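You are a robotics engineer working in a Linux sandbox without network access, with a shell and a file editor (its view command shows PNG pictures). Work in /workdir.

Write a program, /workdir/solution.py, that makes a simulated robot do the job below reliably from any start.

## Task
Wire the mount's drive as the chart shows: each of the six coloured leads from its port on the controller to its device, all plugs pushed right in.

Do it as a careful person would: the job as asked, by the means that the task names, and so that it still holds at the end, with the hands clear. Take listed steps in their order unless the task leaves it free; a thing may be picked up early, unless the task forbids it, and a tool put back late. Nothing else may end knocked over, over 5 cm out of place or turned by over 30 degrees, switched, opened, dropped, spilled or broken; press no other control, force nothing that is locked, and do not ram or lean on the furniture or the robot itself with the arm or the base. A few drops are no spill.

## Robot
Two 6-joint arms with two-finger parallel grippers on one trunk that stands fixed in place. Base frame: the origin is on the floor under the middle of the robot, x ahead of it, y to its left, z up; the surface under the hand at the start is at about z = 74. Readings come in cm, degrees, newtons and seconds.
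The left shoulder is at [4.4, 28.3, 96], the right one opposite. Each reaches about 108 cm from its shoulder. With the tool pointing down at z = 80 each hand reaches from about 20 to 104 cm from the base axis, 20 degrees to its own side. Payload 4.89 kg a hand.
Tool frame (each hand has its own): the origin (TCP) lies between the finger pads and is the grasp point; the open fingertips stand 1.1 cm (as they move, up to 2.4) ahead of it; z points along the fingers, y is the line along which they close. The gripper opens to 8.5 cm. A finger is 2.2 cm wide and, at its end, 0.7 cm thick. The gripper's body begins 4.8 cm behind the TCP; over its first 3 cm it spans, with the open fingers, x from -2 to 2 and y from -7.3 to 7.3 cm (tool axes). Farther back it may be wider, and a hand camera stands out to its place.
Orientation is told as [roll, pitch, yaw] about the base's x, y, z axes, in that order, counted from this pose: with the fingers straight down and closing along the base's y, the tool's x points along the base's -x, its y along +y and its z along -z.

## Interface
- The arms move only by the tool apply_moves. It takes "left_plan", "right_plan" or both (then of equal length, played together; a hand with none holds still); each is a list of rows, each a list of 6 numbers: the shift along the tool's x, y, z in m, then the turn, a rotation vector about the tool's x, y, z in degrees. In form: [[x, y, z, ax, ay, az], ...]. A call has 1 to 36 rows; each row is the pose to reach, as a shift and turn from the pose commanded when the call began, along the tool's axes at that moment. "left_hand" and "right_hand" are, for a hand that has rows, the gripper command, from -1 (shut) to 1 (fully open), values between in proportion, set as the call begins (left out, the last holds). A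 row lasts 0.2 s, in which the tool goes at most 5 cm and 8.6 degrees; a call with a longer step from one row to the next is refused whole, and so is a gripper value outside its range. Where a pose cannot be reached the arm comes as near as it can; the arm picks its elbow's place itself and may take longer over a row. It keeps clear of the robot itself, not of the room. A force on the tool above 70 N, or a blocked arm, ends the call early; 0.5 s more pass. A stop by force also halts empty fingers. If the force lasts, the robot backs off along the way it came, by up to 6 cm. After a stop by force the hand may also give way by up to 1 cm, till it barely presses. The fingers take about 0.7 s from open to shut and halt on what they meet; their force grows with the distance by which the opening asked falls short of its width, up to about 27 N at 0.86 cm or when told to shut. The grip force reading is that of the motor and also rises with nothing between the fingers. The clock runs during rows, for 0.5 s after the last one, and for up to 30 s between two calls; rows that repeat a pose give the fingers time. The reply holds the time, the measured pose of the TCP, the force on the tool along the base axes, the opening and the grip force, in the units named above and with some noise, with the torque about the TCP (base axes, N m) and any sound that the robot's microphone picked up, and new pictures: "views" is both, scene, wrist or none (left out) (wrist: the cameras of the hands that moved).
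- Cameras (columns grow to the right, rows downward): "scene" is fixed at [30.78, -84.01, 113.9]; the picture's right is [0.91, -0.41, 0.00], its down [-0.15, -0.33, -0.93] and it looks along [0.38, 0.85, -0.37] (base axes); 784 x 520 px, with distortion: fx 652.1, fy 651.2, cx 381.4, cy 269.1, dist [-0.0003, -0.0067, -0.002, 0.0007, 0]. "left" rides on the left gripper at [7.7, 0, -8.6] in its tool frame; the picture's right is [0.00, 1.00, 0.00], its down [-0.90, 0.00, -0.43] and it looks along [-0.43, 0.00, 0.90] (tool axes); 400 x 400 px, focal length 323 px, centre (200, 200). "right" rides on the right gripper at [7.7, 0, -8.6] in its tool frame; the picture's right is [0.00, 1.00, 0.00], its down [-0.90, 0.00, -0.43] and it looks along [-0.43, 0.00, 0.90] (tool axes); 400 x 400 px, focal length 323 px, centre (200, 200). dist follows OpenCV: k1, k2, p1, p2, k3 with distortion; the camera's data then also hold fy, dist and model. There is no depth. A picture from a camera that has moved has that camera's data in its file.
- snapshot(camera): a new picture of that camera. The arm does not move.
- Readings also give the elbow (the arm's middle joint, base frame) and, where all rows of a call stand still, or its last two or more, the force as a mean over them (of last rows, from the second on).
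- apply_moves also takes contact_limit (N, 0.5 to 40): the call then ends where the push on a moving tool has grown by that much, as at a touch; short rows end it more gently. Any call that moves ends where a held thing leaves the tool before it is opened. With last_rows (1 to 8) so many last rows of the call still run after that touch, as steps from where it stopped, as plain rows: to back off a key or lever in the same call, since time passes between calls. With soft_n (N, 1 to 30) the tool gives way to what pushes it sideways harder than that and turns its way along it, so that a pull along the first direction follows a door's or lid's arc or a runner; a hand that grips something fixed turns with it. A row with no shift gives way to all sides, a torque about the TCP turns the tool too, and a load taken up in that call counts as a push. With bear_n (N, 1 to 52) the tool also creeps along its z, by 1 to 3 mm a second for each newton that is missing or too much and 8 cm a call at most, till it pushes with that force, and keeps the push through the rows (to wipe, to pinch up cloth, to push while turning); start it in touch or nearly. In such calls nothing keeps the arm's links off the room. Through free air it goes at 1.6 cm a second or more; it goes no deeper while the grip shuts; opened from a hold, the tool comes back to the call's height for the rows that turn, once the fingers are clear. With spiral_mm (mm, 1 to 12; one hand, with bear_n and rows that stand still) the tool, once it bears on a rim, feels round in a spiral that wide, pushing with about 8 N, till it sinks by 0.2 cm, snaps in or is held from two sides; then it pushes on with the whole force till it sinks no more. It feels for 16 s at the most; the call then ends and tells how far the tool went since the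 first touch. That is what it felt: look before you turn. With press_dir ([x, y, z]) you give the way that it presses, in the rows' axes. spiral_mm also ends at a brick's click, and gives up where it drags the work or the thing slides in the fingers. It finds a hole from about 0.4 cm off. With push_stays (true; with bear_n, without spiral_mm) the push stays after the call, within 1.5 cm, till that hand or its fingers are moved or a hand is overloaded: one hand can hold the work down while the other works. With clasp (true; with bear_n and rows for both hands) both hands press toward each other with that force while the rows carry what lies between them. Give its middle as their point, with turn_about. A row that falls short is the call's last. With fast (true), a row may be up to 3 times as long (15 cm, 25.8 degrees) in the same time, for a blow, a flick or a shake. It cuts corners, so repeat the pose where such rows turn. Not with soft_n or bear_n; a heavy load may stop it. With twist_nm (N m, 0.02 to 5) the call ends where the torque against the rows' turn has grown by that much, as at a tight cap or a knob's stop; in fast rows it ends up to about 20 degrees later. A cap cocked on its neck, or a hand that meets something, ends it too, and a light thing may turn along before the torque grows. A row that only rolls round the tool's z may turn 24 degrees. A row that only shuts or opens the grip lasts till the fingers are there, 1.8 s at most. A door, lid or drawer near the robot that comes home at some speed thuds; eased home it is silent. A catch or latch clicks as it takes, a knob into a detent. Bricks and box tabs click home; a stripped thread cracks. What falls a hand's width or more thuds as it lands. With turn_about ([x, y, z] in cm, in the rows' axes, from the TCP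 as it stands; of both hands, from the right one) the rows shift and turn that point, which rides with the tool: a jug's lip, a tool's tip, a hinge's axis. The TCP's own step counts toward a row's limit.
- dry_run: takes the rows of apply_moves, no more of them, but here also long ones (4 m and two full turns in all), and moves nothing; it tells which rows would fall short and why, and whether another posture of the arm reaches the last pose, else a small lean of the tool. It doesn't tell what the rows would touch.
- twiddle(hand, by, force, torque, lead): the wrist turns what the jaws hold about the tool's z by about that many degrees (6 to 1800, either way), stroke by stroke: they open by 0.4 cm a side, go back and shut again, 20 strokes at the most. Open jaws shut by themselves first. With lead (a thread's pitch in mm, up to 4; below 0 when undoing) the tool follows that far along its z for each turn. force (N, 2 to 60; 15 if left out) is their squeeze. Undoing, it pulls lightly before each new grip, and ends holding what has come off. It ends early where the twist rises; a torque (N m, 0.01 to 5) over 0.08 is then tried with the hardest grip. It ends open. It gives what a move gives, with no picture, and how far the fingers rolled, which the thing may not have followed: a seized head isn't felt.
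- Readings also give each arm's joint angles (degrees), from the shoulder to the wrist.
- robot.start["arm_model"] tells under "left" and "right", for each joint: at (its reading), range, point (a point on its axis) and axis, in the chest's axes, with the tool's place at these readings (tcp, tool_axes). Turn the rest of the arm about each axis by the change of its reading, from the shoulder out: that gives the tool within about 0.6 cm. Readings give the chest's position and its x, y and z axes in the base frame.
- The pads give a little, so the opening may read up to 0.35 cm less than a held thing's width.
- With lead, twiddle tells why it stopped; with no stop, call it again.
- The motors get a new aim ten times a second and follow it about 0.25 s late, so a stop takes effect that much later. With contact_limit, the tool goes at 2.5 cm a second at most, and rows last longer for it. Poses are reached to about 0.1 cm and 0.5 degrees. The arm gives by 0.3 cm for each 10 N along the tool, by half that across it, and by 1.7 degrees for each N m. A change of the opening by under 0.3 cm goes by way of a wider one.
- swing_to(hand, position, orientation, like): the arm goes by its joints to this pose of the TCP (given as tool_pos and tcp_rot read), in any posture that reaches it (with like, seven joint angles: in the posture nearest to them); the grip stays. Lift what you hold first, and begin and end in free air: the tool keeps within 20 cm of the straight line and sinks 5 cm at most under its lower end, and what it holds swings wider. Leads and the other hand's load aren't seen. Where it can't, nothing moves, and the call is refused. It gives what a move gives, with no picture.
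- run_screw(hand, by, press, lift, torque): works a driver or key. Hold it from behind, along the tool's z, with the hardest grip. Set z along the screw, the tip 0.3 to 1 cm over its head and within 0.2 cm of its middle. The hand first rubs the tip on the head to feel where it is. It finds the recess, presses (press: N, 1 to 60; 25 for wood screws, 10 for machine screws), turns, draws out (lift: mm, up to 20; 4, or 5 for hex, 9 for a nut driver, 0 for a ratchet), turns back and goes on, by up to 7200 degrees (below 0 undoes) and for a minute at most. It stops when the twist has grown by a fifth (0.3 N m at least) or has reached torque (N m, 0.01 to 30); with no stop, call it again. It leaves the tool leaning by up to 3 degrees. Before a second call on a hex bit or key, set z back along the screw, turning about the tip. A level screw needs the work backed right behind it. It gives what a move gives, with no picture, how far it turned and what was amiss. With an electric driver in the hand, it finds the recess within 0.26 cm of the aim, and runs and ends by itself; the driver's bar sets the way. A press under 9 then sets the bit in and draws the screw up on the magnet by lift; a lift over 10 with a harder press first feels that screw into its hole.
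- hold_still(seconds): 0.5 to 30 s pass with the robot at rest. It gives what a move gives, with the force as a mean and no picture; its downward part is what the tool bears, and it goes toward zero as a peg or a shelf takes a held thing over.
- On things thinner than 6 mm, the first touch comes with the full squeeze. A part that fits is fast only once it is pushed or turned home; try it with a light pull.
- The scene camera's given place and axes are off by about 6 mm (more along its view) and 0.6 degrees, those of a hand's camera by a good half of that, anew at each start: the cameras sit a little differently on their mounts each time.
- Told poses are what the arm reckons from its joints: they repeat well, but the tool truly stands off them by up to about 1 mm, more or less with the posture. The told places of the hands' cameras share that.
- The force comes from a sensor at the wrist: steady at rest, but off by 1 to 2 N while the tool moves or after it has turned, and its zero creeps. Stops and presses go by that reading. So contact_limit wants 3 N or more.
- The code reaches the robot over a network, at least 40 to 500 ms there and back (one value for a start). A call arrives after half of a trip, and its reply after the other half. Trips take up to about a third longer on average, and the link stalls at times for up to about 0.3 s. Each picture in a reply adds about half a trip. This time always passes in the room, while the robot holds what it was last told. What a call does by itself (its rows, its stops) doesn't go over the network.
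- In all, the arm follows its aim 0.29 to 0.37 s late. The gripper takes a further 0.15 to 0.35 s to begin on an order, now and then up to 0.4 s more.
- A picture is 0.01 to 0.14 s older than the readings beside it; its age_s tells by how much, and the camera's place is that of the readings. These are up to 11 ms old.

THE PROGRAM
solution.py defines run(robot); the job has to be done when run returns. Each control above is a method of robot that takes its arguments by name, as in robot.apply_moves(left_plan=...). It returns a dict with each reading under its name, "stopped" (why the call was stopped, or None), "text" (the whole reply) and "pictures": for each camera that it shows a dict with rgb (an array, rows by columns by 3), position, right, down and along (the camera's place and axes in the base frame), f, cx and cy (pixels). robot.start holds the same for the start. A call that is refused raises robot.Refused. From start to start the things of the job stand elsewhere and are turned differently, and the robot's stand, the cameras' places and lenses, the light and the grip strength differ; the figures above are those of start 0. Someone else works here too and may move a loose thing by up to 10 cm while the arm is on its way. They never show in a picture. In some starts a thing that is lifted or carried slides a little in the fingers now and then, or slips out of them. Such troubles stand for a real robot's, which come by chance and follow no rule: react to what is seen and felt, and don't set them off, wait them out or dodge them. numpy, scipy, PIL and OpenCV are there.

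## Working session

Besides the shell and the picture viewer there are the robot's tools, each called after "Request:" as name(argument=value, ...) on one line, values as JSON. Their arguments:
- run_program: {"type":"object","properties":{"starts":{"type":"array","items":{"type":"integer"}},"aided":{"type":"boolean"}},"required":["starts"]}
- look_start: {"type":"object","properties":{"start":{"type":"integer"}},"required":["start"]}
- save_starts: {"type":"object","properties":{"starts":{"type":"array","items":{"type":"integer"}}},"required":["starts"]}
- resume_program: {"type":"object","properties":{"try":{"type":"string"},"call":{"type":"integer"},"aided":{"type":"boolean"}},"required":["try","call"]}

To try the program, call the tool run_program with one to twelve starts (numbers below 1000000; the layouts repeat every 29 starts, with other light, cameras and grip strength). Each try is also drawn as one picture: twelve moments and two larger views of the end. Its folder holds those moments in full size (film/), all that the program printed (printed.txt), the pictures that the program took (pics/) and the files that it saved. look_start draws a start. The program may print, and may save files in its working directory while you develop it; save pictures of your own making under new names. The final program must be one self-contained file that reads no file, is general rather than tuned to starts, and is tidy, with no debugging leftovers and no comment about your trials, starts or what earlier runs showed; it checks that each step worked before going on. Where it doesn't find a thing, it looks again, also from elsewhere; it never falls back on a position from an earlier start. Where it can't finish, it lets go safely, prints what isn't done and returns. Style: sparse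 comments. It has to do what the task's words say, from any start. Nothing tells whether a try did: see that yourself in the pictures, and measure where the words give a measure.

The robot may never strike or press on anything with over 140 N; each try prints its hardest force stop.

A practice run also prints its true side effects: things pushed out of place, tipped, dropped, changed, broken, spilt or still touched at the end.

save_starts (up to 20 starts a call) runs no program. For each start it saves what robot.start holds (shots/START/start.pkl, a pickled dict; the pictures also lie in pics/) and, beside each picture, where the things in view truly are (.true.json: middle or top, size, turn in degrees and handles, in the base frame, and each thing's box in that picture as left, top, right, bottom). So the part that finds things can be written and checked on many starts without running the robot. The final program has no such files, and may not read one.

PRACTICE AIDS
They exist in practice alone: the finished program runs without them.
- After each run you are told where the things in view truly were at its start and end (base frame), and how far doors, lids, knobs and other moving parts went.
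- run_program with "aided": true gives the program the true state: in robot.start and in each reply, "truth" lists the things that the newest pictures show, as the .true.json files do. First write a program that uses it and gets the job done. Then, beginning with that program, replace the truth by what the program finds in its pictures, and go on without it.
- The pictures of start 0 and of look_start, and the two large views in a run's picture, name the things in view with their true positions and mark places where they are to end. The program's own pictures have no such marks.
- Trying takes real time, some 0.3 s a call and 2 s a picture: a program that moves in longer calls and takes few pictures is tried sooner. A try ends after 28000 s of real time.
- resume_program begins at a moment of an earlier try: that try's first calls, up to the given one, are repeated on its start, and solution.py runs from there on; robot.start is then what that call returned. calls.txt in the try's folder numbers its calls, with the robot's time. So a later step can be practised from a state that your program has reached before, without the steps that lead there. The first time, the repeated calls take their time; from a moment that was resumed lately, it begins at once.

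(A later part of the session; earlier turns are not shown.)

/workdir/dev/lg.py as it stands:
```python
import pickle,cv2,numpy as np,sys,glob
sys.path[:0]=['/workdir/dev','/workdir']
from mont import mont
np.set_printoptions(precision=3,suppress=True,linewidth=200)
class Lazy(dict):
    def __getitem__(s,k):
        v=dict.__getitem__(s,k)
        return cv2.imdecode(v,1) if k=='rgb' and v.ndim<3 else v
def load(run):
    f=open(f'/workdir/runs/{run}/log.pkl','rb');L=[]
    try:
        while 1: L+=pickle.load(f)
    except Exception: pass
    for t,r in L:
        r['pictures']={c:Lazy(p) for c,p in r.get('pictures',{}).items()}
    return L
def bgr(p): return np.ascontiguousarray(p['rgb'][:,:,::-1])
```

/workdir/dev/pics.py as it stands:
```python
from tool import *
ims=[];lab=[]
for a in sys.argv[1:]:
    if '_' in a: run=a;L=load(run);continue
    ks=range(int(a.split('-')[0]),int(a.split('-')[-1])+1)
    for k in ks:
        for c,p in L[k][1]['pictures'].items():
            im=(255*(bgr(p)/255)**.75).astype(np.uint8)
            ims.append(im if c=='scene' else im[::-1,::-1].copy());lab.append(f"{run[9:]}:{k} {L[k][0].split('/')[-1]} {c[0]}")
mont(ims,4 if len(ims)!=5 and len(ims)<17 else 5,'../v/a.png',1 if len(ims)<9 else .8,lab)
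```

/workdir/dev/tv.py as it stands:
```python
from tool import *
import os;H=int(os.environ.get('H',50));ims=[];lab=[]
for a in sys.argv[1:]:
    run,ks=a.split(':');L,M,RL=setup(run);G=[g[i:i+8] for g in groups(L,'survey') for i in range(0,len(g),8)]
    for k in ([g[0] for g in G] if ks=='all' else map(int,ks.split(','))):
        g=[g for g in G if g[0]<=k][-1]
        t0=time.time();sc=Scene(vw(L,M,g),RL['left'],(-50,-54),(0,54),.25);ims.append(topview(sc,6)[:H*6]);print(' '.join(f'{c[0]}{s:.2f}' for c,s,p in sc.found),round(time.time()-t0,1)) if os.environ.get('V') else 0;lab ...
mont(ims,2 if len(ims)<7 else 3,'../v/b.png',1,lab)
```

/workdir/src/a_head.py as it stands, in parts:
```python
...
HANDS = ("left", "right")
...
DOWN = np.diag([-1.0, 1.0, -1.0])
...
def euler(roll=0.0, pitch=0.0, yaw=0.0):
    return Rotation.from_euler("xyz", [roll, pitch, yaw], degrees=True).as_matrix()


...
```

Request:
run_program(starts=[29,2,4,5,9,13,17,21,24,28], aided=true)

```text
start 29: the program ran to its end; ended at 1394 s after 473 calls; force stops 0; side effects: none; picture: runs/012_start29/film.png
truly, at the start (base frame, cm): red lead middle [54.8, 16.8, 74.3]; red plug middle [66.2, 14.4, 74.7], turned -118.0 degrees; red plug middle [63.2, 8.7, 74.7], turned -118.0 degrees; yellow lead middle [62.4, 20.3, 74.3]; yellow plug middle [71.6, 22.5, 74.7], turned -66.0 degrees; yellow plug middle [74.3, 16.7, 74.7], turned -66.0 degrees; blue lead middle [63.0, -11.8, 74.4]; blue plug middle [74.1, -6.7, 74.7], turned -79.0 degrees; blue plug middle [74.5, -13.0, 74.7], turned -82.0 degrees; green lead middle [62.3, 2.8, 74.3]; green plug middle [74.1, 4.7, 74.7], turned -97.0 degrees; green plug middle [73.4, -1.7, 74.7], turned -97.0 degrees; white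 lead middle [53.5, -40.9, 74.3]; white plug middle [61.2, -32.0, 74.7], turned -57.0 degrees; white plug middle [64.7, -37.4, 74.7], turned -57.0 degrees; purple lead middle [58.1, -17.9, 74.4]
truly, at the end (base frame, cm): red lead middle [68.5, 14.5, 76.0]; red plug middle [78.1, 26.5, 77.4], turned -90.0 degrees; red plug middle [78.1, 2.5, 77.4], turned -90.0 degrees; yellow lead middle [68.3, 10.7, 75.6]; yellow plug middle [78.2, 18.0, 77.4], turned -90.0 degrees; yellow plug middle [78.2, -0.8, 77.4], turned -90.0 degrees; blue lead middle [67.3, 3.1, 75.6]; blue plug middle [78.2, 10.5, 77.4], turned -90.0 degrees; blue plug middle [78.3, -4.3, 77.4], turned -90.0 degrees; green lead middle [67.3, -15.1, 75.6]; green plug middle [78.3, -7.7, 77.4], turned -89.0 degrees; green plug middle [78.3, -22.5, 77.4], turned -90.0 degrees; white lead middle [67.7, -20.4, 75.8]; white plug middle [78.1, -11.1, 77.4], turned -90.0 degrees; purple lead middle [68.6, -26.4, 75.8]; purple plug middle [78.3, -14.5, 77.4], turned -90.0 degrees
12

start 2: the program ran to its end; ended at 1331 s after 470 calls; force stops 0; side effects: none; picture: runs/012_start2/film.png
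truly, at the start (base frame, cm): red lead middle [70.8, 10.2, 74.3]; red plug middle [82.5, 14.3, 74.7], turned -85.0 degrees; red plug middle [81.5, 8.1, 74.7], turned -81.0 degrees; yellow lead middle [70.4, 29.9, 74.3]; yellow plug middle [82.2, 28.2, 74.7], turned -114.0 degrees; yellow plug middle [79.6, 22.3, 74.7], turned -114.0 degrees; blue lead middle [67.9, -10.2, 74.3]; blue plug middle [79.7, -8.5, 74.7], turned -97.0 degrees; blue plug middle [78.8, -14.9, 74.7], turned -95.0 degrees; green lead middle [70.0, 3.0, 74.4]; green plug middle [81.3, 3.0, 74.7], turned -106.0 degrees; green plug middle [81.1, -2.6, 74.7], turned -105.0 degrees; white lead middle [64.3, -33.0, 74.3]; white plug middle [75.9, -34.5, 74.7], turned -113.0 degrees; white plug middle [73.4, -40.4, 74.7], turned -113.0 degrees; purple lead middle [66.2, -18.9, 74.3]
truly, at the end (base frame, cm): red lead middle [78.6, 14.4, 75.8]; red plug middle [88.1, 26.5, 77.4], turned -90.0 degrees; red plug middle [88.1, 2.5, 77.4], turned -90.0 degrees; yellow lead middle [77.7, 8.4, 75.8]; yellow plug middle [88.2, 18.0, 77.4], turned -90.0 degrees; yellow plug middle [88.3, -0.9, 77.4], turned -90.0 degrees; blue lead middle [77.3, 3.2, 75.6]; blue plug middle [88.2, 10.5, 77.4], turned -90.0 degrees; blue plug middle [88.3, -4.3, 77.4], turned -90.0 degrees; green lead middle [77.3, -15.2, 75.6]; green plug middle [88.3, -7.7, 77.4], turned -90.0 degrees; green plug middle [88.3, -22.5, 77.4], turned -90.0 degrees; white lead middle [77.7, -20.4, 75.8]; white plug middle [88.1, -11.1, 77.4], turned -90.0 degrees; white plug middle [88.1, -30.0, 77.4], turned -90.0 degrees; purple lead middle [78.6, -26.4, 75.8]
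12

start 4: the program ran to its end; ended at 1479 s after 525 calls; force stops 0; side effects: none; picture: runs/012_start4/film.png
truly, at the start (base frame, cm): red lead middle [66.2, 14.2, 74.3]; red plug middle [77.7, 11.9, 74.7], turned -117.0 degrees; red plug middle [74.8, 6.2, 74.7], turned -117.0 degrees; yellow lead middle [55.7, 23.5, 74.3]; yellow plug middle [66.9, 19.5, 74.7], turned -125.0 degrees; yellow plug middle [63.2, 14.3, 74.7], turned -125.0 degrees; blue lead middle [67.6, -11.9, 74.3]; blue plug middle [79.4, -12.6, 74.7], turned -109.0 degrees; blue plug middle [77.4, -18.6, 74.7], turned -109.0 degrees; green lead middle [62.4, -2.7, 74.3]; green plug middle [74.3, -0.9, 74.7], turned -97.0 degrees; green plug middle [73.5, -7.3, 74.7], turned -97.0 degrees; white lead middle [60.5, -48.5, 74.3]; white plug middle [69.1, -40.6, 74.7], turned -63.0 degrees; white plug middle [72.0, -46.3, 74.7], turned -63.0 degrees; purple lead middle [62.6, -29.5, 74.3]
truly, at the end (base frame, cm): red lead middle [73.5, 9.5, 76.0]; red plug middle [83.1, 21.5, 77.4], turned -90.0 degrees; red plug middle [83.1, -2.5, 77.4], turned -90.0 degrees; yellow lead middle [72.7, 3.7, 75.6]; yellow plug middle [83.2, 13.0, 77.4], turned -90.0 degrees; yellow plug middle [83.3, -5.8, 77.4], turned -90.0 degrees; blue lead middle [72.3, -1.8, 75.6]; blue plug middle [83.2, 5.5, 77.4], turned -90.0 degrees; blue plug middle [83.3, -9.3, 77.4], turned -90.0 degrees; green lead middle [72.3, -20.0, 75.6]; green plug middle [83.3, -12.7, 77.4], turned -90.0 degrees; green plug middle [83.3, -27.5, 77.4], turned -90.0 degrees; white lead middle [72.7, -25.4, 75.8]; white plug middle [83.1, -16.1, 77.4], turned -90.0 degrees; white plug middle [83.1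, -34.9, 77.4], turned -90.0 degrees; purple lead middle [73.5, -31.4, 75.9]
12

start 5: the program ran to its end; ended at 1369 s after 487 calls; force stops 0; side effects: none; picture: runs/012_start5/film.png
truly, at the start (base frame, cm): red lead middle [65.6, 9.9, 74.4]; red plug middle [76.8, 13.1, 74.7], turned -91.0 degrees; red plug middle [76.8, 6.7, 74.7], turned -91.0 degrees; yellow lead middle [58.1, 16.0, 74.3]; yellow plug middle [69.6, 18.9, 74.7], turned -91.0 degrees; yellow plug middle [69.5, 12.5, 74.7], turned -91.0 degrees; blue lead middle [65.5, -15.5, 74.8]; blue plug middle [75.2, -9.2, 74.7], turned -69.0 degrees; blue plug middle [77.4, -15.2, 74.7], turned -69.0 degrees; green lead middle [64.8, 0.0, 74.3]; green plug middle [76.6, 2.0, 74.7], turned -96.0 degrees; green plug middle [75.9, -4.4, 74.7], turned -96.0 degrees; white lead middle [62.4, -38.8, 74.3]; white plug middle [73.0, -33.8, 74.7], turned -81.0 degrees; white plug middle [74.0, -40.1, 74.7], turned -81.0 degrees; purple lead middle [57.2, -15.6, 74.3]
truly, at the end (base frame, cm): red lead middle [73.5, 14.5, 75.8]; red plug middle [83.1, 26.5, 77.4], turned -90.0 degrees; red plug middle [83.1, 2.6, 77.4], turned -91.0 degrees; yellow lead middle [72.7, 8.5, 75.9]; yellow plug middle [83.2, 18.0, 77.4], turned -90.0 degrees; yellow plug middle [83.3, -0.9, 77.4], turned -90.0 degrees; blue lead middle [72.3, 3.6, 75.9]; blue plug middle [83.2, 10.5, 77.4], turned -90.0 degrees; blue plug middle [83.2, -4.2, 77.4], turned -91.0 degrees; green lead middle [72.3, -15.1, 75.7]; green plug middle [83.3, -7.7, 77.4], turned -90.0 degrees; green plug middle [83.3, -22.5, 77.4], turned -90.0 degrees; white lead middle [72.7, -20.5, 75.7]; white plug middle [83.0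, -11.0, 77.4], turned -90.0 degrees; white plug middle [83.1, -30.0, 77.4], turned -90.0 degrees; purple lead middle [73.5, -26.4, 76.0]
12

start 9: the program ran to its end; ended at 1255 s after 468 calls; force stops 0; side effects: none; picture: runs/012_start9/film.png
truly, at the start (base frame, cm): red lead middle [58.3, 13.9, 75.6]; red plug middle [68.7, 18.4, 74.7], turned -97.0 degrees; red plug middle [67.9, 12.0, 74.7], turned -97.0 degrees; yellow lead middle [49.3, 18.7, 74.3]; yellow plug middle [61.2, 19.4, 74.7], turned -102.0 degrees; yellow plug middle [59.8, 13.1, 74.7], turned -103.0 degrees; blue lead middle [58.3, -15.5, 74.4]; blue plug middle [70.0, -11.8, 74.7], turned -88.0 degrees; blue plug middle [69.4, -18.1, 74.7], turned -86.0 degrees; green lead middle [62.0, -0.1, 74.3]; green plug middle [73.3, 4.0, 74.7], turned -85.0 degrees; green plug middle [73.8, -2.4, 74.7], turned -85.0 degrees; white lead middle [61.0, -41.2, 74.3]; white plug middle [71.7, -36.5, 74.7], turned -82.0 degrees; white plug middle [72.6, -42.9, 74.7], turned -82.0 degrees; purple lead middle [59.3, -22.7, 74.4]
truly, at the end (base frame, cm): red lead middle [69.0, 13.9, 77.1]; red plug middle [78.1, 26.5, 77.4], turned -90.0 degrees; red plug middle [78.1, 2.5, 77.4], turned -90.0 degrees; yellow lead middle [67.7, 8.6, 75.7]; yellow plug middle [78.2, 18.0, 77.4], turned -90.0 degrees; yellow plug middle [78.2, -0.9, 77.4], turned -90.0 degrees; blue lead middle [67.3, 3.2, 75.6]; blue plug middle [78.2, 10.5, 77.3], turned -90.0 degrees; blue plug middle [78.3, -4.2, 77.4], turned -90.0 degrees; green lead middle [67.3, -15.0, 75.6]; green plug middle [78.3, -7.7, 77.4], turned -90.0 degrees; green plug middle [78.3, -22.5, 77.4], turned -90.0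 degrees; white lead middle [67.7, -20.4, 75.7]; white plug middle [78.0, -11.1, 77.4], turned -90.0 degrees; white plug middle [78.1, -30.0, 77.4], turned -90.0 degrees; purple lead middle [68.5, -26.4, 75.9]
12

start 13: the program ran to its end; ended at 1537 s after 542 calls; force stops 0; side effects: none; picture: runs/012_start13/film.png
truly, at the start (base frame, cm): red lead middle [64.8, 8.2, 74.3]; red plug middle [76.3, 10.4, 74.7], turned -95.0 degrees; red plug middle [75.8, 4.0, 74.7], turned -95.0 degrees; yellow lead middle [61.9, 17.4, 74.3]; yellow plug middle [70.7, 25.4, 74.7], turned -63.0 degrees; yellow plug middle [73.6, 19.7, 74.7], turned -63.0 degrees; blue lead middle [65.3, -16.7, 74.4]; blue plug middle [76.9, -13.8, 74.7], turned -92.0 degrees; blue plug middle [76.6, -20.2, 74.7], turned -92.0 degrees; green lead middle [61.5, -3.3, 74.3]; green plug middle [73.4, -2.1, 74.7], turned -100.0 degrees; green plug middle [72.3, -8.4, 74.7], turned -100.0 degrees; white lead middle [57.6, -33.8, 74.3]; white plug middle [68.5, -29.7, 74.7], turned -85.0 degrees; white plug middle [69.1, -36.1, 74.7], turned -85.0 degrees; purple lead middle [55.4, -19.6, 74.3]
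truly, at the end (base frame, cm): red lead middle [73.5, 9.5, 75.9]; red plug middle [83.1, 21.5, 77.4], turned -90.0 degrees; red plug middle [83.1, -2.5, 77.3], turned -90.0 degrees; yellow lead middle [72.8, 3.5, 75.6]; yellow plug middle [83.2, 13.0, 77.4], turned -90.0 degrees; yellow plug middle [83.2, -5.9, 77.4], turned -89.0 degrees; blue lead middle [72.3, -1.8, 75.6]; blue plug middle [83.3, 5.5, 77.4], turned -90.0 degrees; blue plug middle [83.2, -9.3, 77.4], turned -91.0 degrees; green lead middle [72.3, -20.0, 75.6]; green plug middle [83.3, -12.7, 77.4], turned -90.0 degrees; green plug middle [83.3, -27.5, 77.4], turned -90.0 degrees; white lead middle [72.7, -25.6, 75.8]; white plug middle [83.0, -16.1, 77.4], turned -90.0 degrees; white plug middle [83.0, -35.0, 77.4], turned -90.0 degrees; purple lead middle [73.6, -31.5, 75.7]
12

start 17: the program ran to its end; ended at 1486 s after 480 calls; force stops 0; side effects: none; picture: runs/012_start17/film.png
truly, at the start (base frame, cm): red lead middle [56.0, 9.5, 74.5]; red plug middle [65.4, 16.7, 74.8], turned -67.0 degrees; red plug middle [67.6, 10.2, 74.7], turned -71.0 degrees; yellow lead middle [60.9, 28.2, 74.3]; yellow plug middle [72.7, 29.9, 74.7], turned -97.0 degrees; yellow plug middle [71.9, 23.6, 74.7], turned -97.0 degrees; blue lead middle [63.4, -12.9, 74.3]; blue plug middle [74.4, -8.4, 74.7], turned -83.0 degrees; blue plug middle [75.2, -14.7, 74.7], turned -83.0 degrees; green lead middle [63.2, 10.1, 74.4]; green plug middle [75.0, 11.2, 74.7], turned -98.0 degrees; green plug middle [74.1, 4.9, 74.7], turned -97.0 degrees; white lead middle [51.1, -36.8, 74.3]; white plug middle [61.4, -31.2, 74.7], turned -77.0 degrees; white plug middle [62.8, -37.5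, 74.7], turned -77.0 degrees; purple lead middle [57.0, -28.2, 74.3]
truly, at the end (base frame, cm): red lead middle [68.5, 14.5, 76.3]; red plug middle [78.1, 2.5, 77.4], turned 90.0 degrees; yellow lead middle [67.7, 8.6, 75.8]; yellow plug middle [78.2, -0.9, 77.4], turned -90.0 degrees; blue lead middle [67.3, 3.3, 75.6]; blue plug middle [78.2, 10.5, 77.4], turned -90.0 degrees; blue plug middle [78.2, -4.2, 77.3], turned -91.0 degrees; green lead middle [67.3, -15.0, 75.7]; green plug middle [78.3, -7.7, 77.4], turned -90.0 degrees; green plug middle [78.3, -22.5, 77.4], turned -90.0 degrees; white lead middle [67.7, -20.5, 75.7]; white plug middle [78.1, -11.1, 77.4], turned -90.0 degrees; purple lead middle [68.5, -26.1, 76.1]; purple plug middle [78.3, -14.5, 77.4], turned -90.0 degrees; purple plug middle [78.3, -38.5, 77.4], turned -90.0 degrees
12

start 21: the program ran to its end; ended at 1399 s after 475 calls; force stops 0; side effects: none; picture: runs/012_start21/film.png
truly, at the start (base frame, cm): red lead middle [52.5, 4.9, 74.4]; red plug middle [64.4, 4.0, 74.8], turned -116.0 degrees; red plug middle [62.2, -0.6, 74.7], turned -99.0 degrees; yellow lead middle [62.8, 11.5, 74.4]; yellow plug middle [72.2, 19.1, 74.7], turned -69.0 degrees; yellow plug middle [74.4, 13.1, 74.7], turned -68.0 degrees; blue lead middle [60.6, -14.3, 74.3]; blue plug middle [71.8, -10.2, 74.7], turned -85.0 degrees; blue plug middle [72.3, -16.6, 74.7], turned -85.0 degrees; green lead middle [58.6, -1.0, 74.3]; green plug middle [70.5, 0.0, 74.7], turned -101.0 degrees; green plug middle [69.3, -6.4, 74.7], turned -101.0 degrees; white lead middle [54.6, -38.8, 74.3]; white plug middle [65.4, -34.2, 74.7], turned -83.0 degrees; white plug middle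 [66.2, -40.5, 74.7], turned -83.0 degrees; purple lead middle [57.2, -28.6, 74.3]
truly, at the end (base frame, cm): red lead middle [68.5, 14.4, 75.6]; red plug middle [78.0, 26.5, 77.3], turned -90.0 degrees; red plug middle [78.1, 2.5, 77.4], turned -90.0 degrees; yellow lead middle [67.7, 8.5, 75.9]; yellow plug middle [78.3, 18.0, 77.4], turned -90.0 degrees; yellow plug middle [78.2, -0.9, 77.4], turned -90.0 degrees; blue lead middle [67.3, 3.2, 75.6]; blue plug middle [78.2, 10.5, 77.4], turned -90.0 degrees; blue plug middle [78.3, -4.3, 77.4], turned -90.0 degrees; green lead middle [67.3, -15.0, 75.7]; green plug middle [78.3, -7.7, 77.4], turned -90.0 degrees; green plug middle [78.3, -22.5, 77.4], turned -90.0 degrees; white lead middle [67.7, -20.5, 75.6]; white plug middle [78.0, -11.1, 77.4], turned -90.0 degrees; white plug middle [78.1, -30.0, 77.4], turned -90.0 degrees; purple lead middle [68.5, -26.4, 76.0]
12

start 24: the program ran to its end; ended at 1327 s after 483 calls; force stops 0; side effects: none; picture: runs/012_start24/film.png
truly, at the start (base frame, cm): red lead middle [65.8, 15.3, 74.3]; red plug middle [77.4, 17.1, 74.7], turned -97.0 degrees; red plug middle [76.6, 10.7, 74.7], turned -97.0 degrees; yellow lead middle [65.4, 25.6, 74.3]; yellow plug middle [77.1, 27.8, 74.7], turned -95.0 degrees; yellow plug middle [76.6, 21.4, 74.7], turned -95.0 degrees; blue lead middle [61.3, -15.0, 74.3]; blue plug middle [71.1, -8.2, 74.7], turned -73.0 degrees; blue plug middle [73.0, -14.2, 74.7], turned -68.0 degrees; green lead middle [68.3, -8.8, 74.4]; green plug middle [75.8, 0.1, 74.7], turned -59.0 degrees; green plug middle [79.9, -5.1, 74.7], turned -56.0 degrees; white lead middle [62.5, -33.2, 74.3]; white plug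 middle [74.2, -32.4, 74.7], turned -102.0 degrees; white plug middle [72.9, -38.6, 74.7], turned -102.0 degrees; purple lead middle [66.8, -17.5, 74.5]
truly, at the end (base frame, cm): red lead middle [73.6, 14.4, 75.7]; red plug middle [83.1, 26.5, 77.3], turned -90.0 degrees; red plug middle [83.1, 2.5, 77.4], turned -90.0 degrees; yellow lead middle [72.7, 8.5, 75.8]; yellow plug middle [83.3, 18.0, 77.4], turned -90.0 degrees; yellow plug middle [83.2, -0.9, 77.4], turned -90.0 degrees; blue lead middle [72.3, 3.2, 75.6]; blue plug middle [83.2, 10.5, 77.4], turned -90.0 degrees; blue plug middle [83.3, -4.3, 77.4], turned -90.0 degrees; green lead middle [72.3, -15.1, 75.6]; green plug middle [83.3, -7.7, 77.4], turned -90.0 degrees; green plug middle [83.3, -22.5, 77.4], turned -90.0 degrees; white lead middle [72.7, -20.5, 75.8]; white plug middle [83.1, -11.1, 77.4], turned -90.0 degrees; white plug middle [83.1, -30.0, 77.4], turned -90.0 degrees; purple lead middle [73.5, -26.5, 75.9]
12

start 28: the program ran to its end; ended at 1458 s after 520 calls; force stops 0; side effects: none; picture: runs/012_start28/film.png
truly, at the start (base frame, cm): red lead middle [69.2, 14.2, 74.3]; red plug middle [80.5, 17.2, 74.7], turned -91.0 degrees; red plug middle [80.5, 10.8, 74.7], turned -91.0 degrees; yellow lead middle [64.1, 28.2, 74.3]; yellow plug middle [75.8, 30.2, 74.7], turned -96.0 degrees; yellow plug middle [75.2, 23.9, 74.7], turned -96.0 degrees; blue lead middle [69.0, -18.9, 74.5]; blue plug middle [76.9, -10.1, 74.7], turned -60.0 degrees; blue plug middle [80.4, -15.4, 74.7], turned -57.0 degrees; green lead middle [70.9, -2.8, 74.3]; green plug middle [82.3, 1.0, 74.7], turned -87.0 degrees; green plug middle [82.6, -5.4, 74.7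], turned -87.0 degrees; white lead middle [68.4, -45.2, 74.3]; white plug middle [75.6, -36.0, 74.7], turned -54.0 degrees; white plug middle [79.4, -41.1, 74.7], turned -54.0 degrees; purple lead middle [70.1, -21.2, 74.5]
truly, at the end (base frame, cm): red lead middle [78.5, 14.4, 75.7]; red plug middle [88.1, 2.5, 77.4], turned -90.0 degrees; yellow lead middle [77.7, 8.5, 75.9]; yellow plug middle [88.2, -0.9, 77.4], turned -90.0 degrees; blue lead middle [77.3, 3.1, 75.8]; blue plug middle [88.3, -4.3, 77.4], turned 90.0 degrees; blue plug middle [88.2, 10.5, 77.4], turned 90.0 degrees; green lead middle [77.3, -15.2, 75.6]; green plug middle [88.3, -7.7, 77.4], turned -90.0 degrees; white lead middle [77.7, -20.4, 75.8]; white plug middle [88.1, -11.1, 77.4], turned -90.0 degrees; white plug middle [88.1, -30.0, 77.4], turned -90.0 degrees; purple lead middle [78.6, -26.7, 75.7]; purple plug middle [88.3, -14.5, 77.4], turned -90.0 degrees; purple plug middle [88.3, -38.5, 77.4], turned -90.0 degrees
12
```

```bash
cd /workdir; cat > dev/sum.sh <<'E'
cd /workdir/runs; for d in $1_*; do echo "== $d lays $(grep -c '] lay ' $d/log.txt) seated $(grep -c '] seated' $d/log.txt) pushes $(grep -h '] push' $d/log.txt | awk '{printf "%s", substr($3,1,1)}') $(tail -1 $d/log.txt)"; grep "TROUBLE\|gone\|Error\|  ! " $d/log.txt | grep -v "None snap" | cut -c1-130 | head -${2:-14}; done
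E
sh dev/sum.sh 012
```

```text
== 012_start13 lays 8 seated 12 pushes TTTTTTTTTTTT [542] real 1912.722 cpu 40.303 MB 285
[467]    ! plug_in/carry stopped in row 17 (right hand): FORCE None []
[468]    ! connect/set_down stopped in row 14 (right hand): FORCE None []
[470] TROUBLE the lead caught on its way
[487]    ! plug_in/carry stopped in row 17 (right hand): FORCE None []
[488]    ! connect/set_down stopped in row 16 (right hand): FORCE None []
[490] TROUBLE the lead caught on its way
[507] TROUBLE the white plug did not lie free
== 012_start17 lays 7 seated 12 pushes TTTTTTTTTTTT [480] real 1800.704 cpu 36.266 MB 287
[49]    ! lay_in_lane/lay None thud []
== 012_start2 lays 6 seated 12 pushes TTTTTTTTTTTT [470] real 1644.525 cpu 34.245 MB 283
[43]    ! wire/survey None None ['left hand out of reach, approached as far as the arm can: row 6 (row 6: joint 3 at its end (1 is
[53]    ! wire/survey None None ['left hand out of reach, approached as far as the arm can: row 12 (row 12: joint 3 at its end (1 
[94]    ! wire/survey None None ['left hand out of reach, approached as far as the arm can: row 6 (row 6: joint 3 at its end (1 is
[243]    ! wire/survey None None ['left hand out of reach, approached as far as the arm can: row 6 (row 6: joint 3 at its end (1 i
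[351]    ! wire/survey None None ['left hand out of reach, approached as far as the arm can: row 8 (row 8: joint 3 at its end (1 i
[413]    ! wire/survey None None ['left hand out of reach, approached as far as the arm can: row 6 (row 6: joint 3 at its end (1 i
[436]    ! wire/survey None None ['left hand out of reach, approached as far as the arm can: row 4 (row 4: joint 3 at its end (1 i
== 012_start21 lays 6 seated 12 pushes TTTTTTTTTTTT [475] real 1732.363 cpu 34.123 MB 286
== 012_start24 lays 7 seated 12 pushes TTTTTTTTTTTT [483] real 1735.537 cpu 35.854 MB 284
[32]    ! lay_in_lane/lay None thud []
== 012_start28 lays 9 seated 12 pushes TTTTTTTTTTTT [520] real 1871.332 cpu 39.942 MB 285
[43]    ! wire/survey None None ['left hand out of reach, approached as far as the arm can: row 6 (row 6: joint 3 at its end (1 is
[95]    ! wire/survey None None ['left hand out of reach, approached as far as the arm can: row 6 (row 6: joint 3 at its end (1 is
[105]    ! wire/survey None None ['left hand out of reach, approached as far as the arm can: row 12 (row 12: joint 3 at its end (1
[156]    ! wire/survey None None ['left hand out of reach, approached as far as the arm can: row 12 (row 12: joint 3 at its end (1
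[295]    ! wire/survey None None ['left hand out of reach, approached as far as the arm can: row 6 (row 6: joint 3 at its end (1 i
[316]    ! wire/survey None None ['left hand out of reach, approached as far as the arm can: row 4 (row 4: joint 3 at its end (1 i
[380]    ! wire/survey None None ['left hand out of reach, approached as far as the arm can: row 6 (row 6: joint 3 at its end (1 i
== 012_start29 lays 6 seated 12 pushes TTTTTTTTTTTT [473] real 1726.468 cpu 34.263 MB 275
== 012_start4 lays 9 seated 12 pushes TTTTTTTTTTTT [525] real 1858.326 cpu 39.637 MB 282
[378] TROUBLE the red plug did not lie free
== 012_start5 lays 7 seated 12 pushes TTTTTTTTTTTT [487] real 1737.459 cpu 36.370 MB 286
== 012_start9 lays 6 seated 12 pushes TTTTTTTTTTTT [468] real 1653.599 cpu 34.135 MB 281
```

```bash
cd /workdir/dev; python3 pics.py 012_start17 47-49 012_start24 31-33 012_start13 466-467 486-487; python3 tv.py 012_start17:36,53 012_start24:19,36 012_start13:430,455,475,495,510 012_start4:340,365,380; grep -h "lay \|plan" ../runs/012_start{17,24}/log.txt | head -30 | cut -c1-200; grep -A14 "^\[462\]" ../runs/012_start13/log.txt | cut -c1-150 | head -24
```

```text
[26] plan 36.550 purple>-43.5 green>-18.5 red>18.5 blue>6 white>-6 yellow>31 {'r': 45, 'y': 45, 'b': 45, 'g': 45, 'w': 45, 'p': 45} {'rg': 1.7, 'gr': 7.7, 'wp': 1.1}
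[26] lay purple right [[-29.9, -25.0, 0.2], [-42.0, -43.5, 0.4]] -58 -90 23.000
[43] plan 32.360 green>-18.5 red>18.5 blue>6 white>-6 yellow>31 {'r': 45, 'y': 45, 'b': 45, 'g': 45, 'w': 45, 'p': 5.8} {'rg': 2.1, 'gr': 7.7}
[43] lay green right [[-24.0, 16.4, 0.9], [-42.0, -18.5, 0.4]] 102 90 24.000
[49]    ! lay_in_lane/lay None thud []
[60] plan 24.755 yellow>18.5 red>31 blue>6 white>-6 {'r': 45, 'y': 45, 'b': 45, 'g': 0.9, 'w': 45, 'p': 5.7} {}
[60] lay yellow left [[-26.4, 35.2, 0.3], [-42.0, 18.5, 0.4]] -102 -90 23.000
[77] plan 20.826 red>31 blue>6 white>-6 {'r': 45, 'y': 0.2, 'b': 45, 'g': 0.9, 'w': 45, 'p': 5.7} {}
[77] lay red left [[-25.9, 4.2, 0.2], [-42.0, 31.0, 0.4]] -58 -90 23.000
[94] plan 27.727 blue>6 white>-6 yellow>18.5 {'r': 1.1, 'y': 45, 'b': 45, 'g': 0.9, 'w': 45, 'p': 5.7} {}
[94] lay blue right [[-23.4, -7.8, 0.2], [-42.0, 6.0, 0.4]] 90 90 23.000
[111] plan 28.033 red>43.5 white>-6 {'r': 45, 'y': 0.2, 'b': 0.1, 'g': 0.9, 'w': 45, 'p': 5.7} {}
[111] lay red left [[-42.3, 30.9, 0.5], [-42.0, 43.5, 0.4]] 94 90 23.000
[128] plan 17.194 white>-6 {'r': 5.4, 'y': 0.2, 'b': 0.1, 'g': 1.0, 'w': 45, 'p': 5.8} {}
[128] lay white right [[-36.1, -32.7, 0.4], [-42.0, -6.0, 0.4]] -76 -90 23.000
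[145] plan 13.333 {'r': 5.5, 'y': 0.2, 'b': 0.1, 'g': 0.9, 'w': 0.7, 'p': 5.8} {}
[204] plan 13.176 {'r': 5.5, 'y': 0.2, 'g': 0.9, 'w': 0.7, 'p': 5.8} {}
[257] plan 12.509 {'r': 5.7, 'y': 0.2, 'g': 0.9, 'p': 5.7} {}
[314] plan 11.508 {'r': 5.5, 'y': 0.2, 'p': 5.8} {}
[370] plan 11.285 {'r': 5.5, 'p': 5.8} {}
[423] plan 5.808 {'p': 5.8} {}
[26] plan 34.846 purple>-43.5 yellow>6 red>31 blue>18.5 green>-6 white>-18.5 {'r': 45, 'y': 45, 'b': 45, 'g': 45, 'w': 45, 'p': 45} {'bp': 1.1, 'gb': 0.8, 'wb': 0.7, 'pb': 5.5, 'pg': 7.4}
[26] lay purple right [[-25.1, -9.3, 0.8], [-42.0, -43.5, 0.4]] -82 -90 25.000
[32]    ! lay_in_lane/lay None thud []
[44] plan 35.984 blue>6 green>-6 red>18.5 white>-18.5 purple>-31 yellow>31 {'r': 45, 'y': 45, 'b': 45, 'g': 45, 'w': 45, 'p': 45} {'bg': 0.6, 'gb': 0.6, 'wb': 0.2}
[44] lay blue right [[-29.8, -12.9, 0.1], [-42.0, 6.0, 0.4]] 82 90 23.000
[61] plan 25.063 green>-6 red>18.5 white>-18.5 yellow>31 {'r': 45, 'y': 45, 'b': 0.1, 'g': 45, 'w': 45, 'p': 6.0} {}
[61] lay green right [[-21.4, -9.0, 0.2], [-42.0, -6.0, 0.4]] -52 -90 23.000
[78] plan 21.003 red>18.5 white>-18.5 yellow>31 {'r': 45, 'y': 45, 'b': 0.1, 'g': 0.1, 'w': 45, 'p': 6.0} {}
[78] lay red left [[-26.5, 22.3, 0.2], [-42.0, 18.5, 0.4]] -98 -90 23.000
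```

View /workdir/v/a.png

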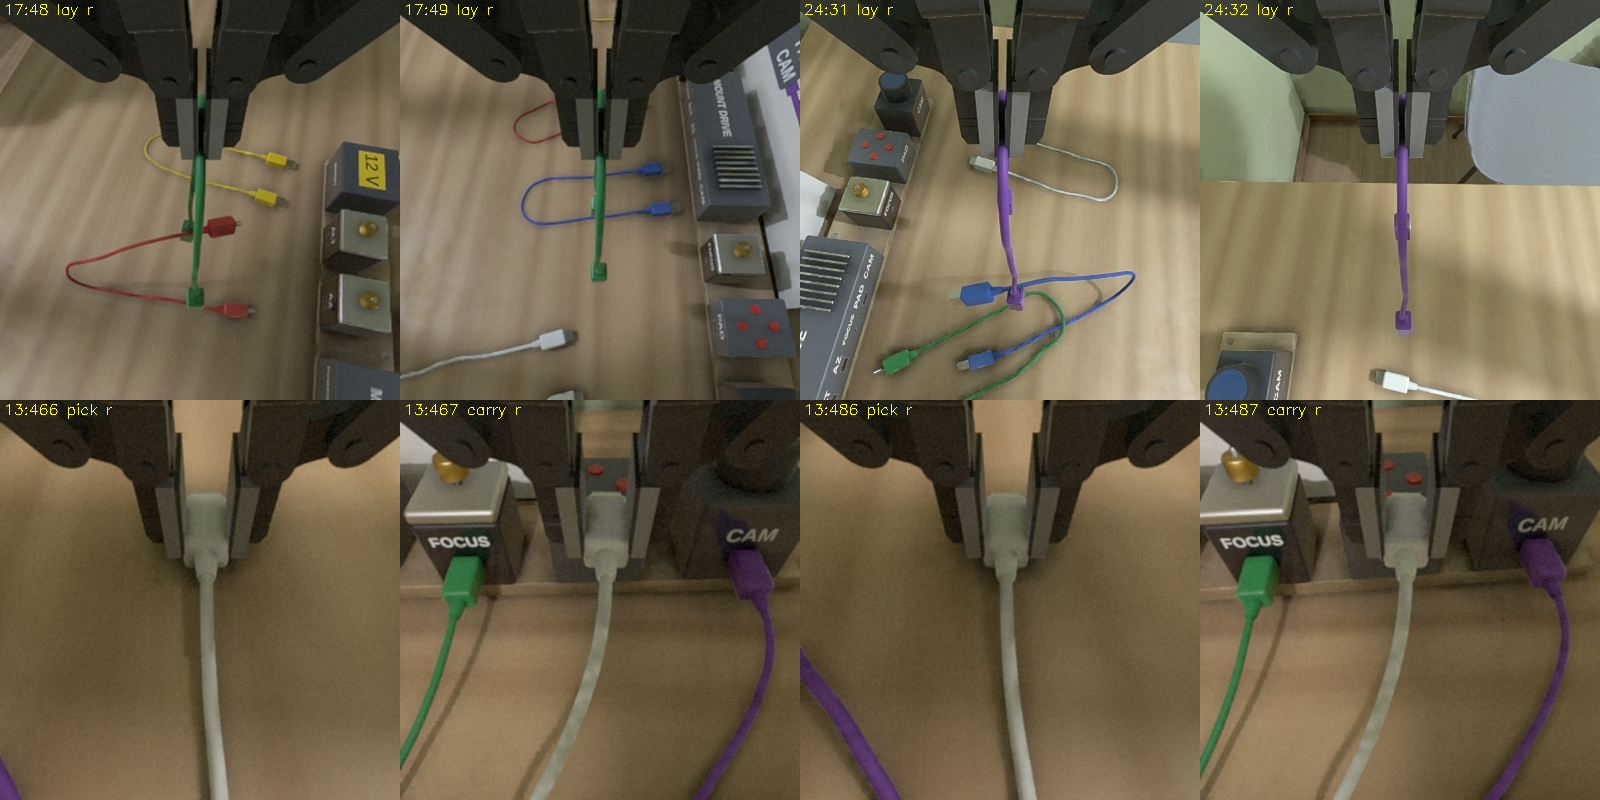

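View /workdir/v/b.png

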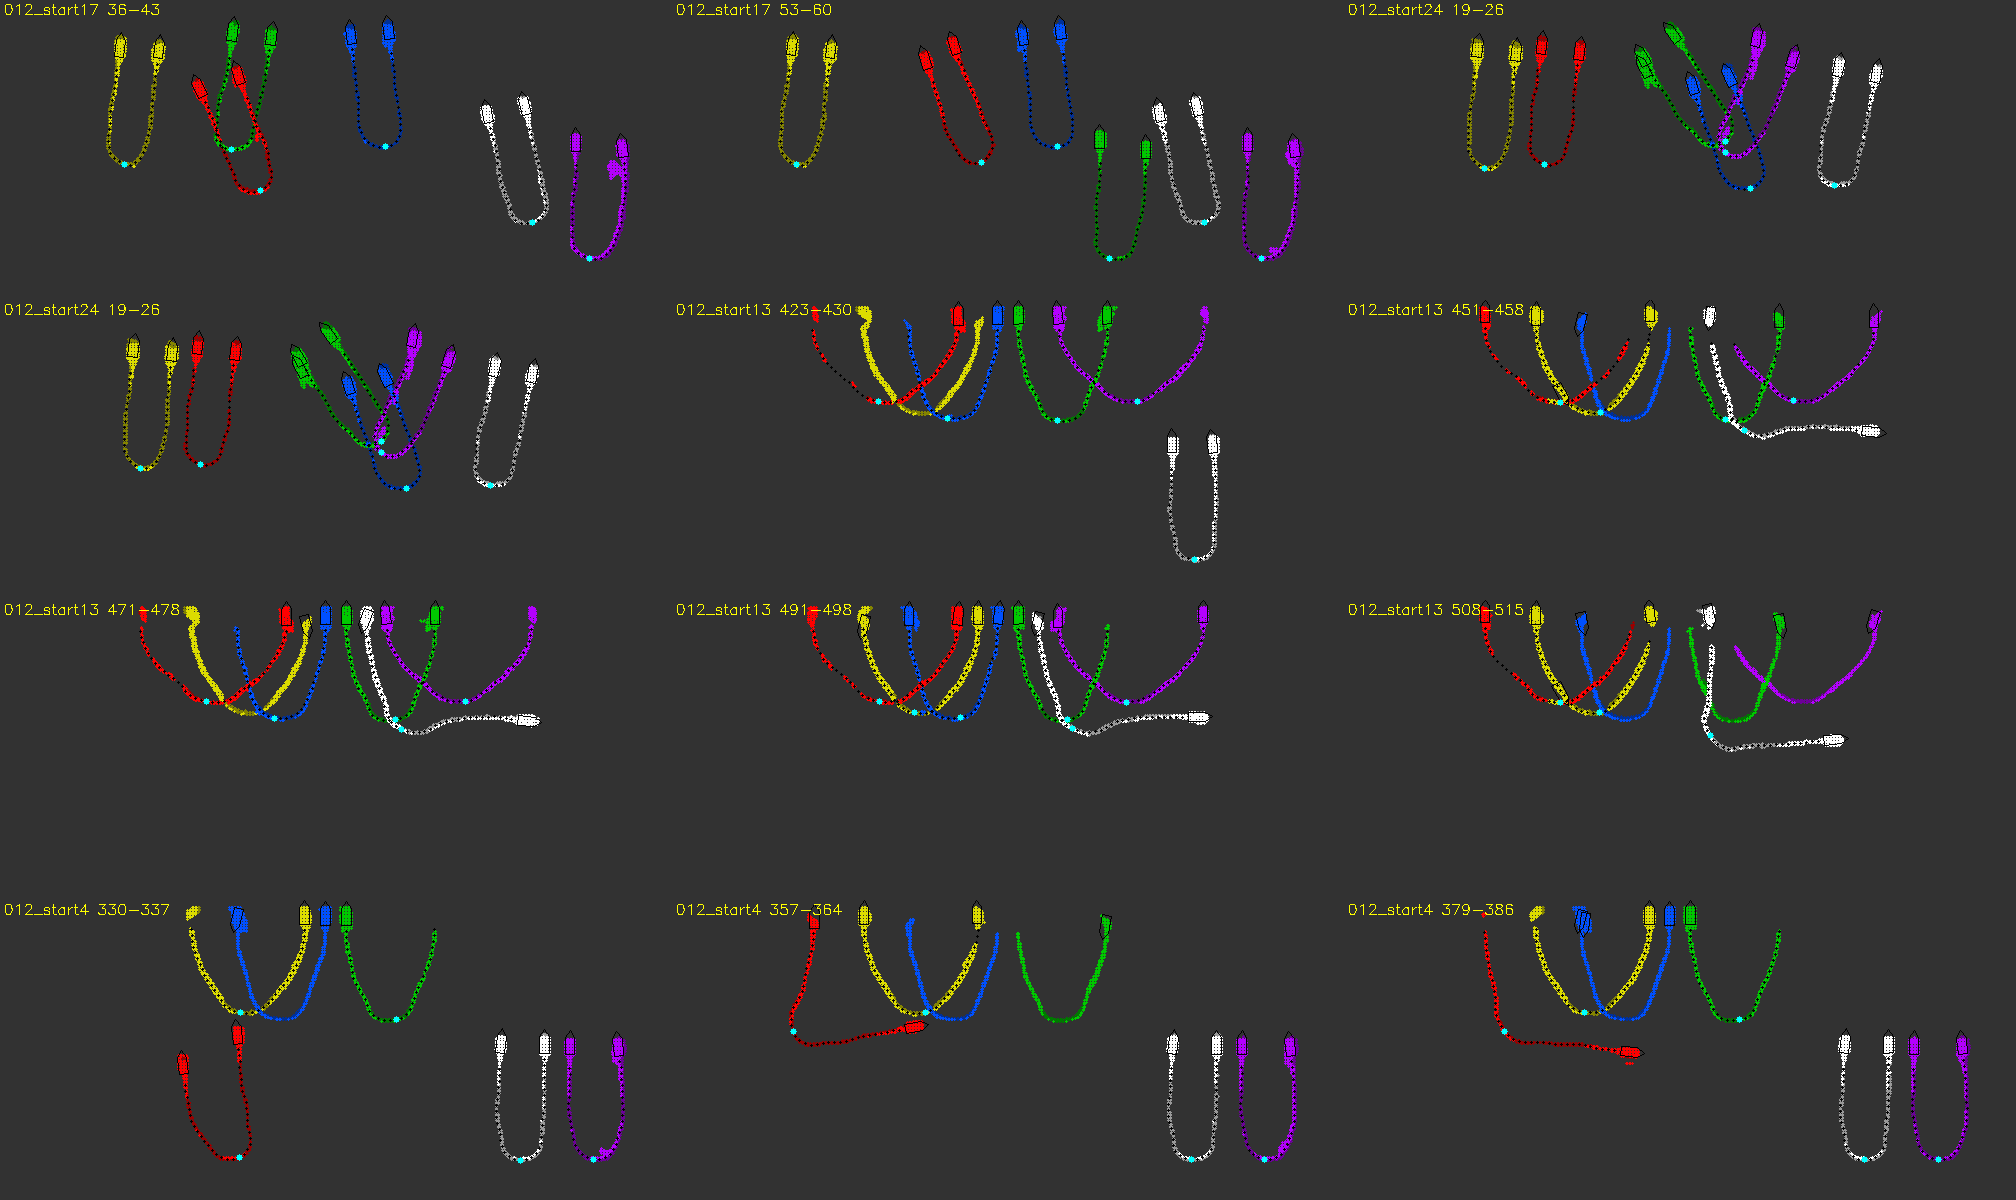

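```bash
cd /workdir/dev; python3 - <<'E'
from tool import *
L=load('012_start13')
for k in list(range(463,471))+list(range(485,490))+list(range(521,527)):
    t,r=L[k];h='right';print(k,t,r['t'],r[h+'_tool_pos'],r[h+'_tcp_rot'],r[h+'_contact_force'],r.get(h+'_mean force'))
for s in (13,2,4,17,21,28,29,5,9,24):
    L=load(f'012_start{s}')
    for h in HANDS:
        F=[(r['t'],np.array(r[h+'_mean force'])@(euler(*r[h+'_tcp_rot'])@DOWN)) for t,r in L if t.endswith('survey') and h+'_mean force' in r]
        print(s,h[0],*[f"{F[i][0]:.0f}:{np.mean([f for _,f in F[i:i+8]],0).round(1)}" for i in (0,len(F)//2,len(F)-8)],end=' | ')
    print()
for s,ks in ((17,(48,49)),(24,(31,32))):
    L=load(f'012_start{s}')
    for k in ks: print(k,[(t['name'],t['centre']) for t in L[k][1]['truth'] if 'plug' in t['name'] and t['centre'][2]>75.5])
E
```

```text
463 connect/look_closely 1303.6 [67.94, -42.82, 86.77] [0.2, -5.1, -0.1] [0.1, -0.6, -0.6] [0.58, -0.64, -0.66]
464 pick/lower_onto 1307.4 [63.71, -41.78, 80.77] [-0.1, -11.9, -95.9] [1.1, 1.7, 7.1] None
465 pick/lower_onto 1310.0 [63.82, -41.87, 76.78] [-0.1, -11.9, -95.9] [-0.1, -0.2, -0.1] None
466 connect/pick 1311.7 [63.82, -41.87, 76.78] [-0.1, -11.9, -95.9] [0.4, 0.1, -0.2] [-0.07, 0.05, 0.01]
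467 plug_in/carry 1323.2 [80.09, -35.15, 85.0] [-0.3, -12.1, -2.3] [-0.3, -2.2, -7.3] None
468 connect/set_down 1331.5 [63.86, -41.84, 85.06] [0.1, -12.0, -95.2] [1.1, 2.4, 6.0] None
469 set_down/let_go 1333.3 [63.76, -41.82, 85.08] [0.1, -12.0, -95.7] [1.1, 2.7, 6.3] [0.81, 2.55, 6.21]
470 let_go/rise 1334.3 [63.76, -41.82, 85.08] [0.1, -12.0, -95.7] [0.9, 2.5, 6.2] [0.92, 2.49, 6.09]
485 pick/lower_onto 1374.8 [65.48, -41.93, 76.83] [0.1, -12.0, -96.4] [-0.3, -0.5, 0.0] None
486 connect/pick 1376.7 [65.48, -41.93, 76.84] [0.1, -12.0, -96.4] [0.2, 0.2, 0.2] [-0.1, 0.0, 0.3]
487 plug_in/carry 1387.5 [79.77, -35.32, 84.87] [0.1, -11.9, -5.1] [-0.4, -2.1, -7.5] None
488 connect/set_down 1396.7 [65.5, -42.02, 81.09] [0.0, -12.2, -95.8] [1.0, 2.2, 6.0] None
489 set_down/let_go 1398.4 [65.5, -42.02, 81.1] [0.1, -12.2, -95.8] [0.9, 2.4, 6.9] [0.81, 2.48, 6.46]
521 pick/lower_onto 1484.0 [62.04, -35.88, 80.8] [0.1, -11.8, -85.7] [0.6, -0.9, -0.9] None
522 pick/lower_onto 1486.8 [61.98, -35.89, 76.77] [-0.1, -12.2, -85.6] [-0.9, 0.8, -0.3] None
523 connect/pick 1488.7 [61.98, -35.89, 76.77] [-0.1, -12.2, -85.6] [-1.0, 0.4, 0.2] [-0.79, 0.54, 0.12]
524 plug_in/carry 1502.9 [80.53, -34.99, 79.52] [0.0, -12.2, 0.1] [-0.6, -1.4, -7.2] [-0.65, -1.56, -6.88]
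525 plug_in/place 1504.6 [81.2, -34.94, 79.42] [0.0, -12.3, 0.1] [-0.9, -2.3, -6.8] [-0.74, -2.06, -6.88]
526 plug_in/place 1505.9 [81.31, -34.98, 79.54] [0.0, -12.2, 0.1] [-1.6, -1.6, -7.6] [-1.24, -1.83, -7.35]
13 l 45:[-1.1 -0.3 -0.5] 761:[-1.5  0.6  1.7] 1451:[-2.6  1.  -0.2] | 13 r 45:[ 0.4 -0.1 -0.3] 761:[ 0.1 -2.5  5.4] 1451:[ 0.2 -3.2  7. ] | 
2 l 47:[0.4 0.1 0.4] 571:[0.2 0.1 0.3] 1177:[0.1 0.4 0.3] | 2 r 47:[0.5 0.6 0.1] 571:[0.3 0.5 0.4] 1177:[-0.7  1.3 -2.2] | 
4 l 45:[ 0.4  0.1 -0.1] 674:[ 0.6 -0.4 -0.1] 1396:[-2.1  1.1 -0.3] | 4 r 45:[0.  0.2 0. ] 674:[-3.6  3.8 -2.5] 1396:[-0.7  0.5  0. ] | 
17 l 52:[ 0.4 -0.6 -0. ] 675:[ 0.5 -0.8  0.4] 1390:[ 0.3  3.4 -1.3] | 17 r 52:[0.8 0.2 0.2] 675:[ 0.8  0.1 -0.8] 1390:[ 0.1 -0.2 -0.3] | 
21 l 50:[ 0.1 -0.  -0.6] 670:[ 0.1 -0.2 -0.8] 1308:[-2.  -2.2  0.5] | 21 r 50:[ 0.4 -0.   1. ] 670:[ 1.1 -1.   0.4] 1308:[ 0.6 -0.7  0.3] | 
28 l 45:[-0.3 -0.2 -0.4] 656:[-1.7 -0.3 -0.2] 1374:[-1.5  0.4 -0.9] | 28 r 45:[ 0.3  0.7 -0.1] 656:[0.7 0.4 1.1] 1374:[0.7 0.7 1.1] | 
29 l 50:[ 0.4 -0.5 -0.2] 670:[ 0.1 -1.7 -0.7] 1304:[ 1.1 -0.1 -0.2] | 29 r 50:[0.2 0.6 0.3] 670:[ 0.7 -0.3 -0.8] 1304:[ 3.6 -1.2 -0.3] | 
5 l 46:[-0.1  0.4 -0.4] 637:[-0.6  0.5 -0.4] 1284:[-0.2  0.5 -0.3] | 5 r 46:[-0.1  0.1  0.2] 637:[ 0.6 -0.4  0.4] 1284:[-1.5  0.3  1.3] | 
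9 l 43:[0.4 0.9 0.6] 607:[0.3 0.7 0.8] 1172:[-4.4 -2.6 -2.9] | 9 r 43:[-0.2  0.   0.1] 607:[-2.9  4.   1.4] 1172:[-1.6 -0.6  0.1] | 
24 l 45:[ 0.   0.4 -0.4] 618:[ 0.   0.1 -0.3] 1244:[-4.3 -0.6 -0.1] | 24 r 45:[ 0.4  0.4 -0.2] 618:[-0.2  0.4  0.6] 1244:[-0.1  0.3  0.4] | 
48 [('red plug', [66.4, 14.0, 85.4]), ('green plug', [63.3, 13.1, 84.5]), ('green plug', [65.4, 6.6, 86.3])]
49 [('green plug', [66.4, -19.0, 85.1]), ('green plug', [66.5, -26.1, 86.5])]
31 [('blue plug', [71.1, -12.1, 85.8])]
32 []
```

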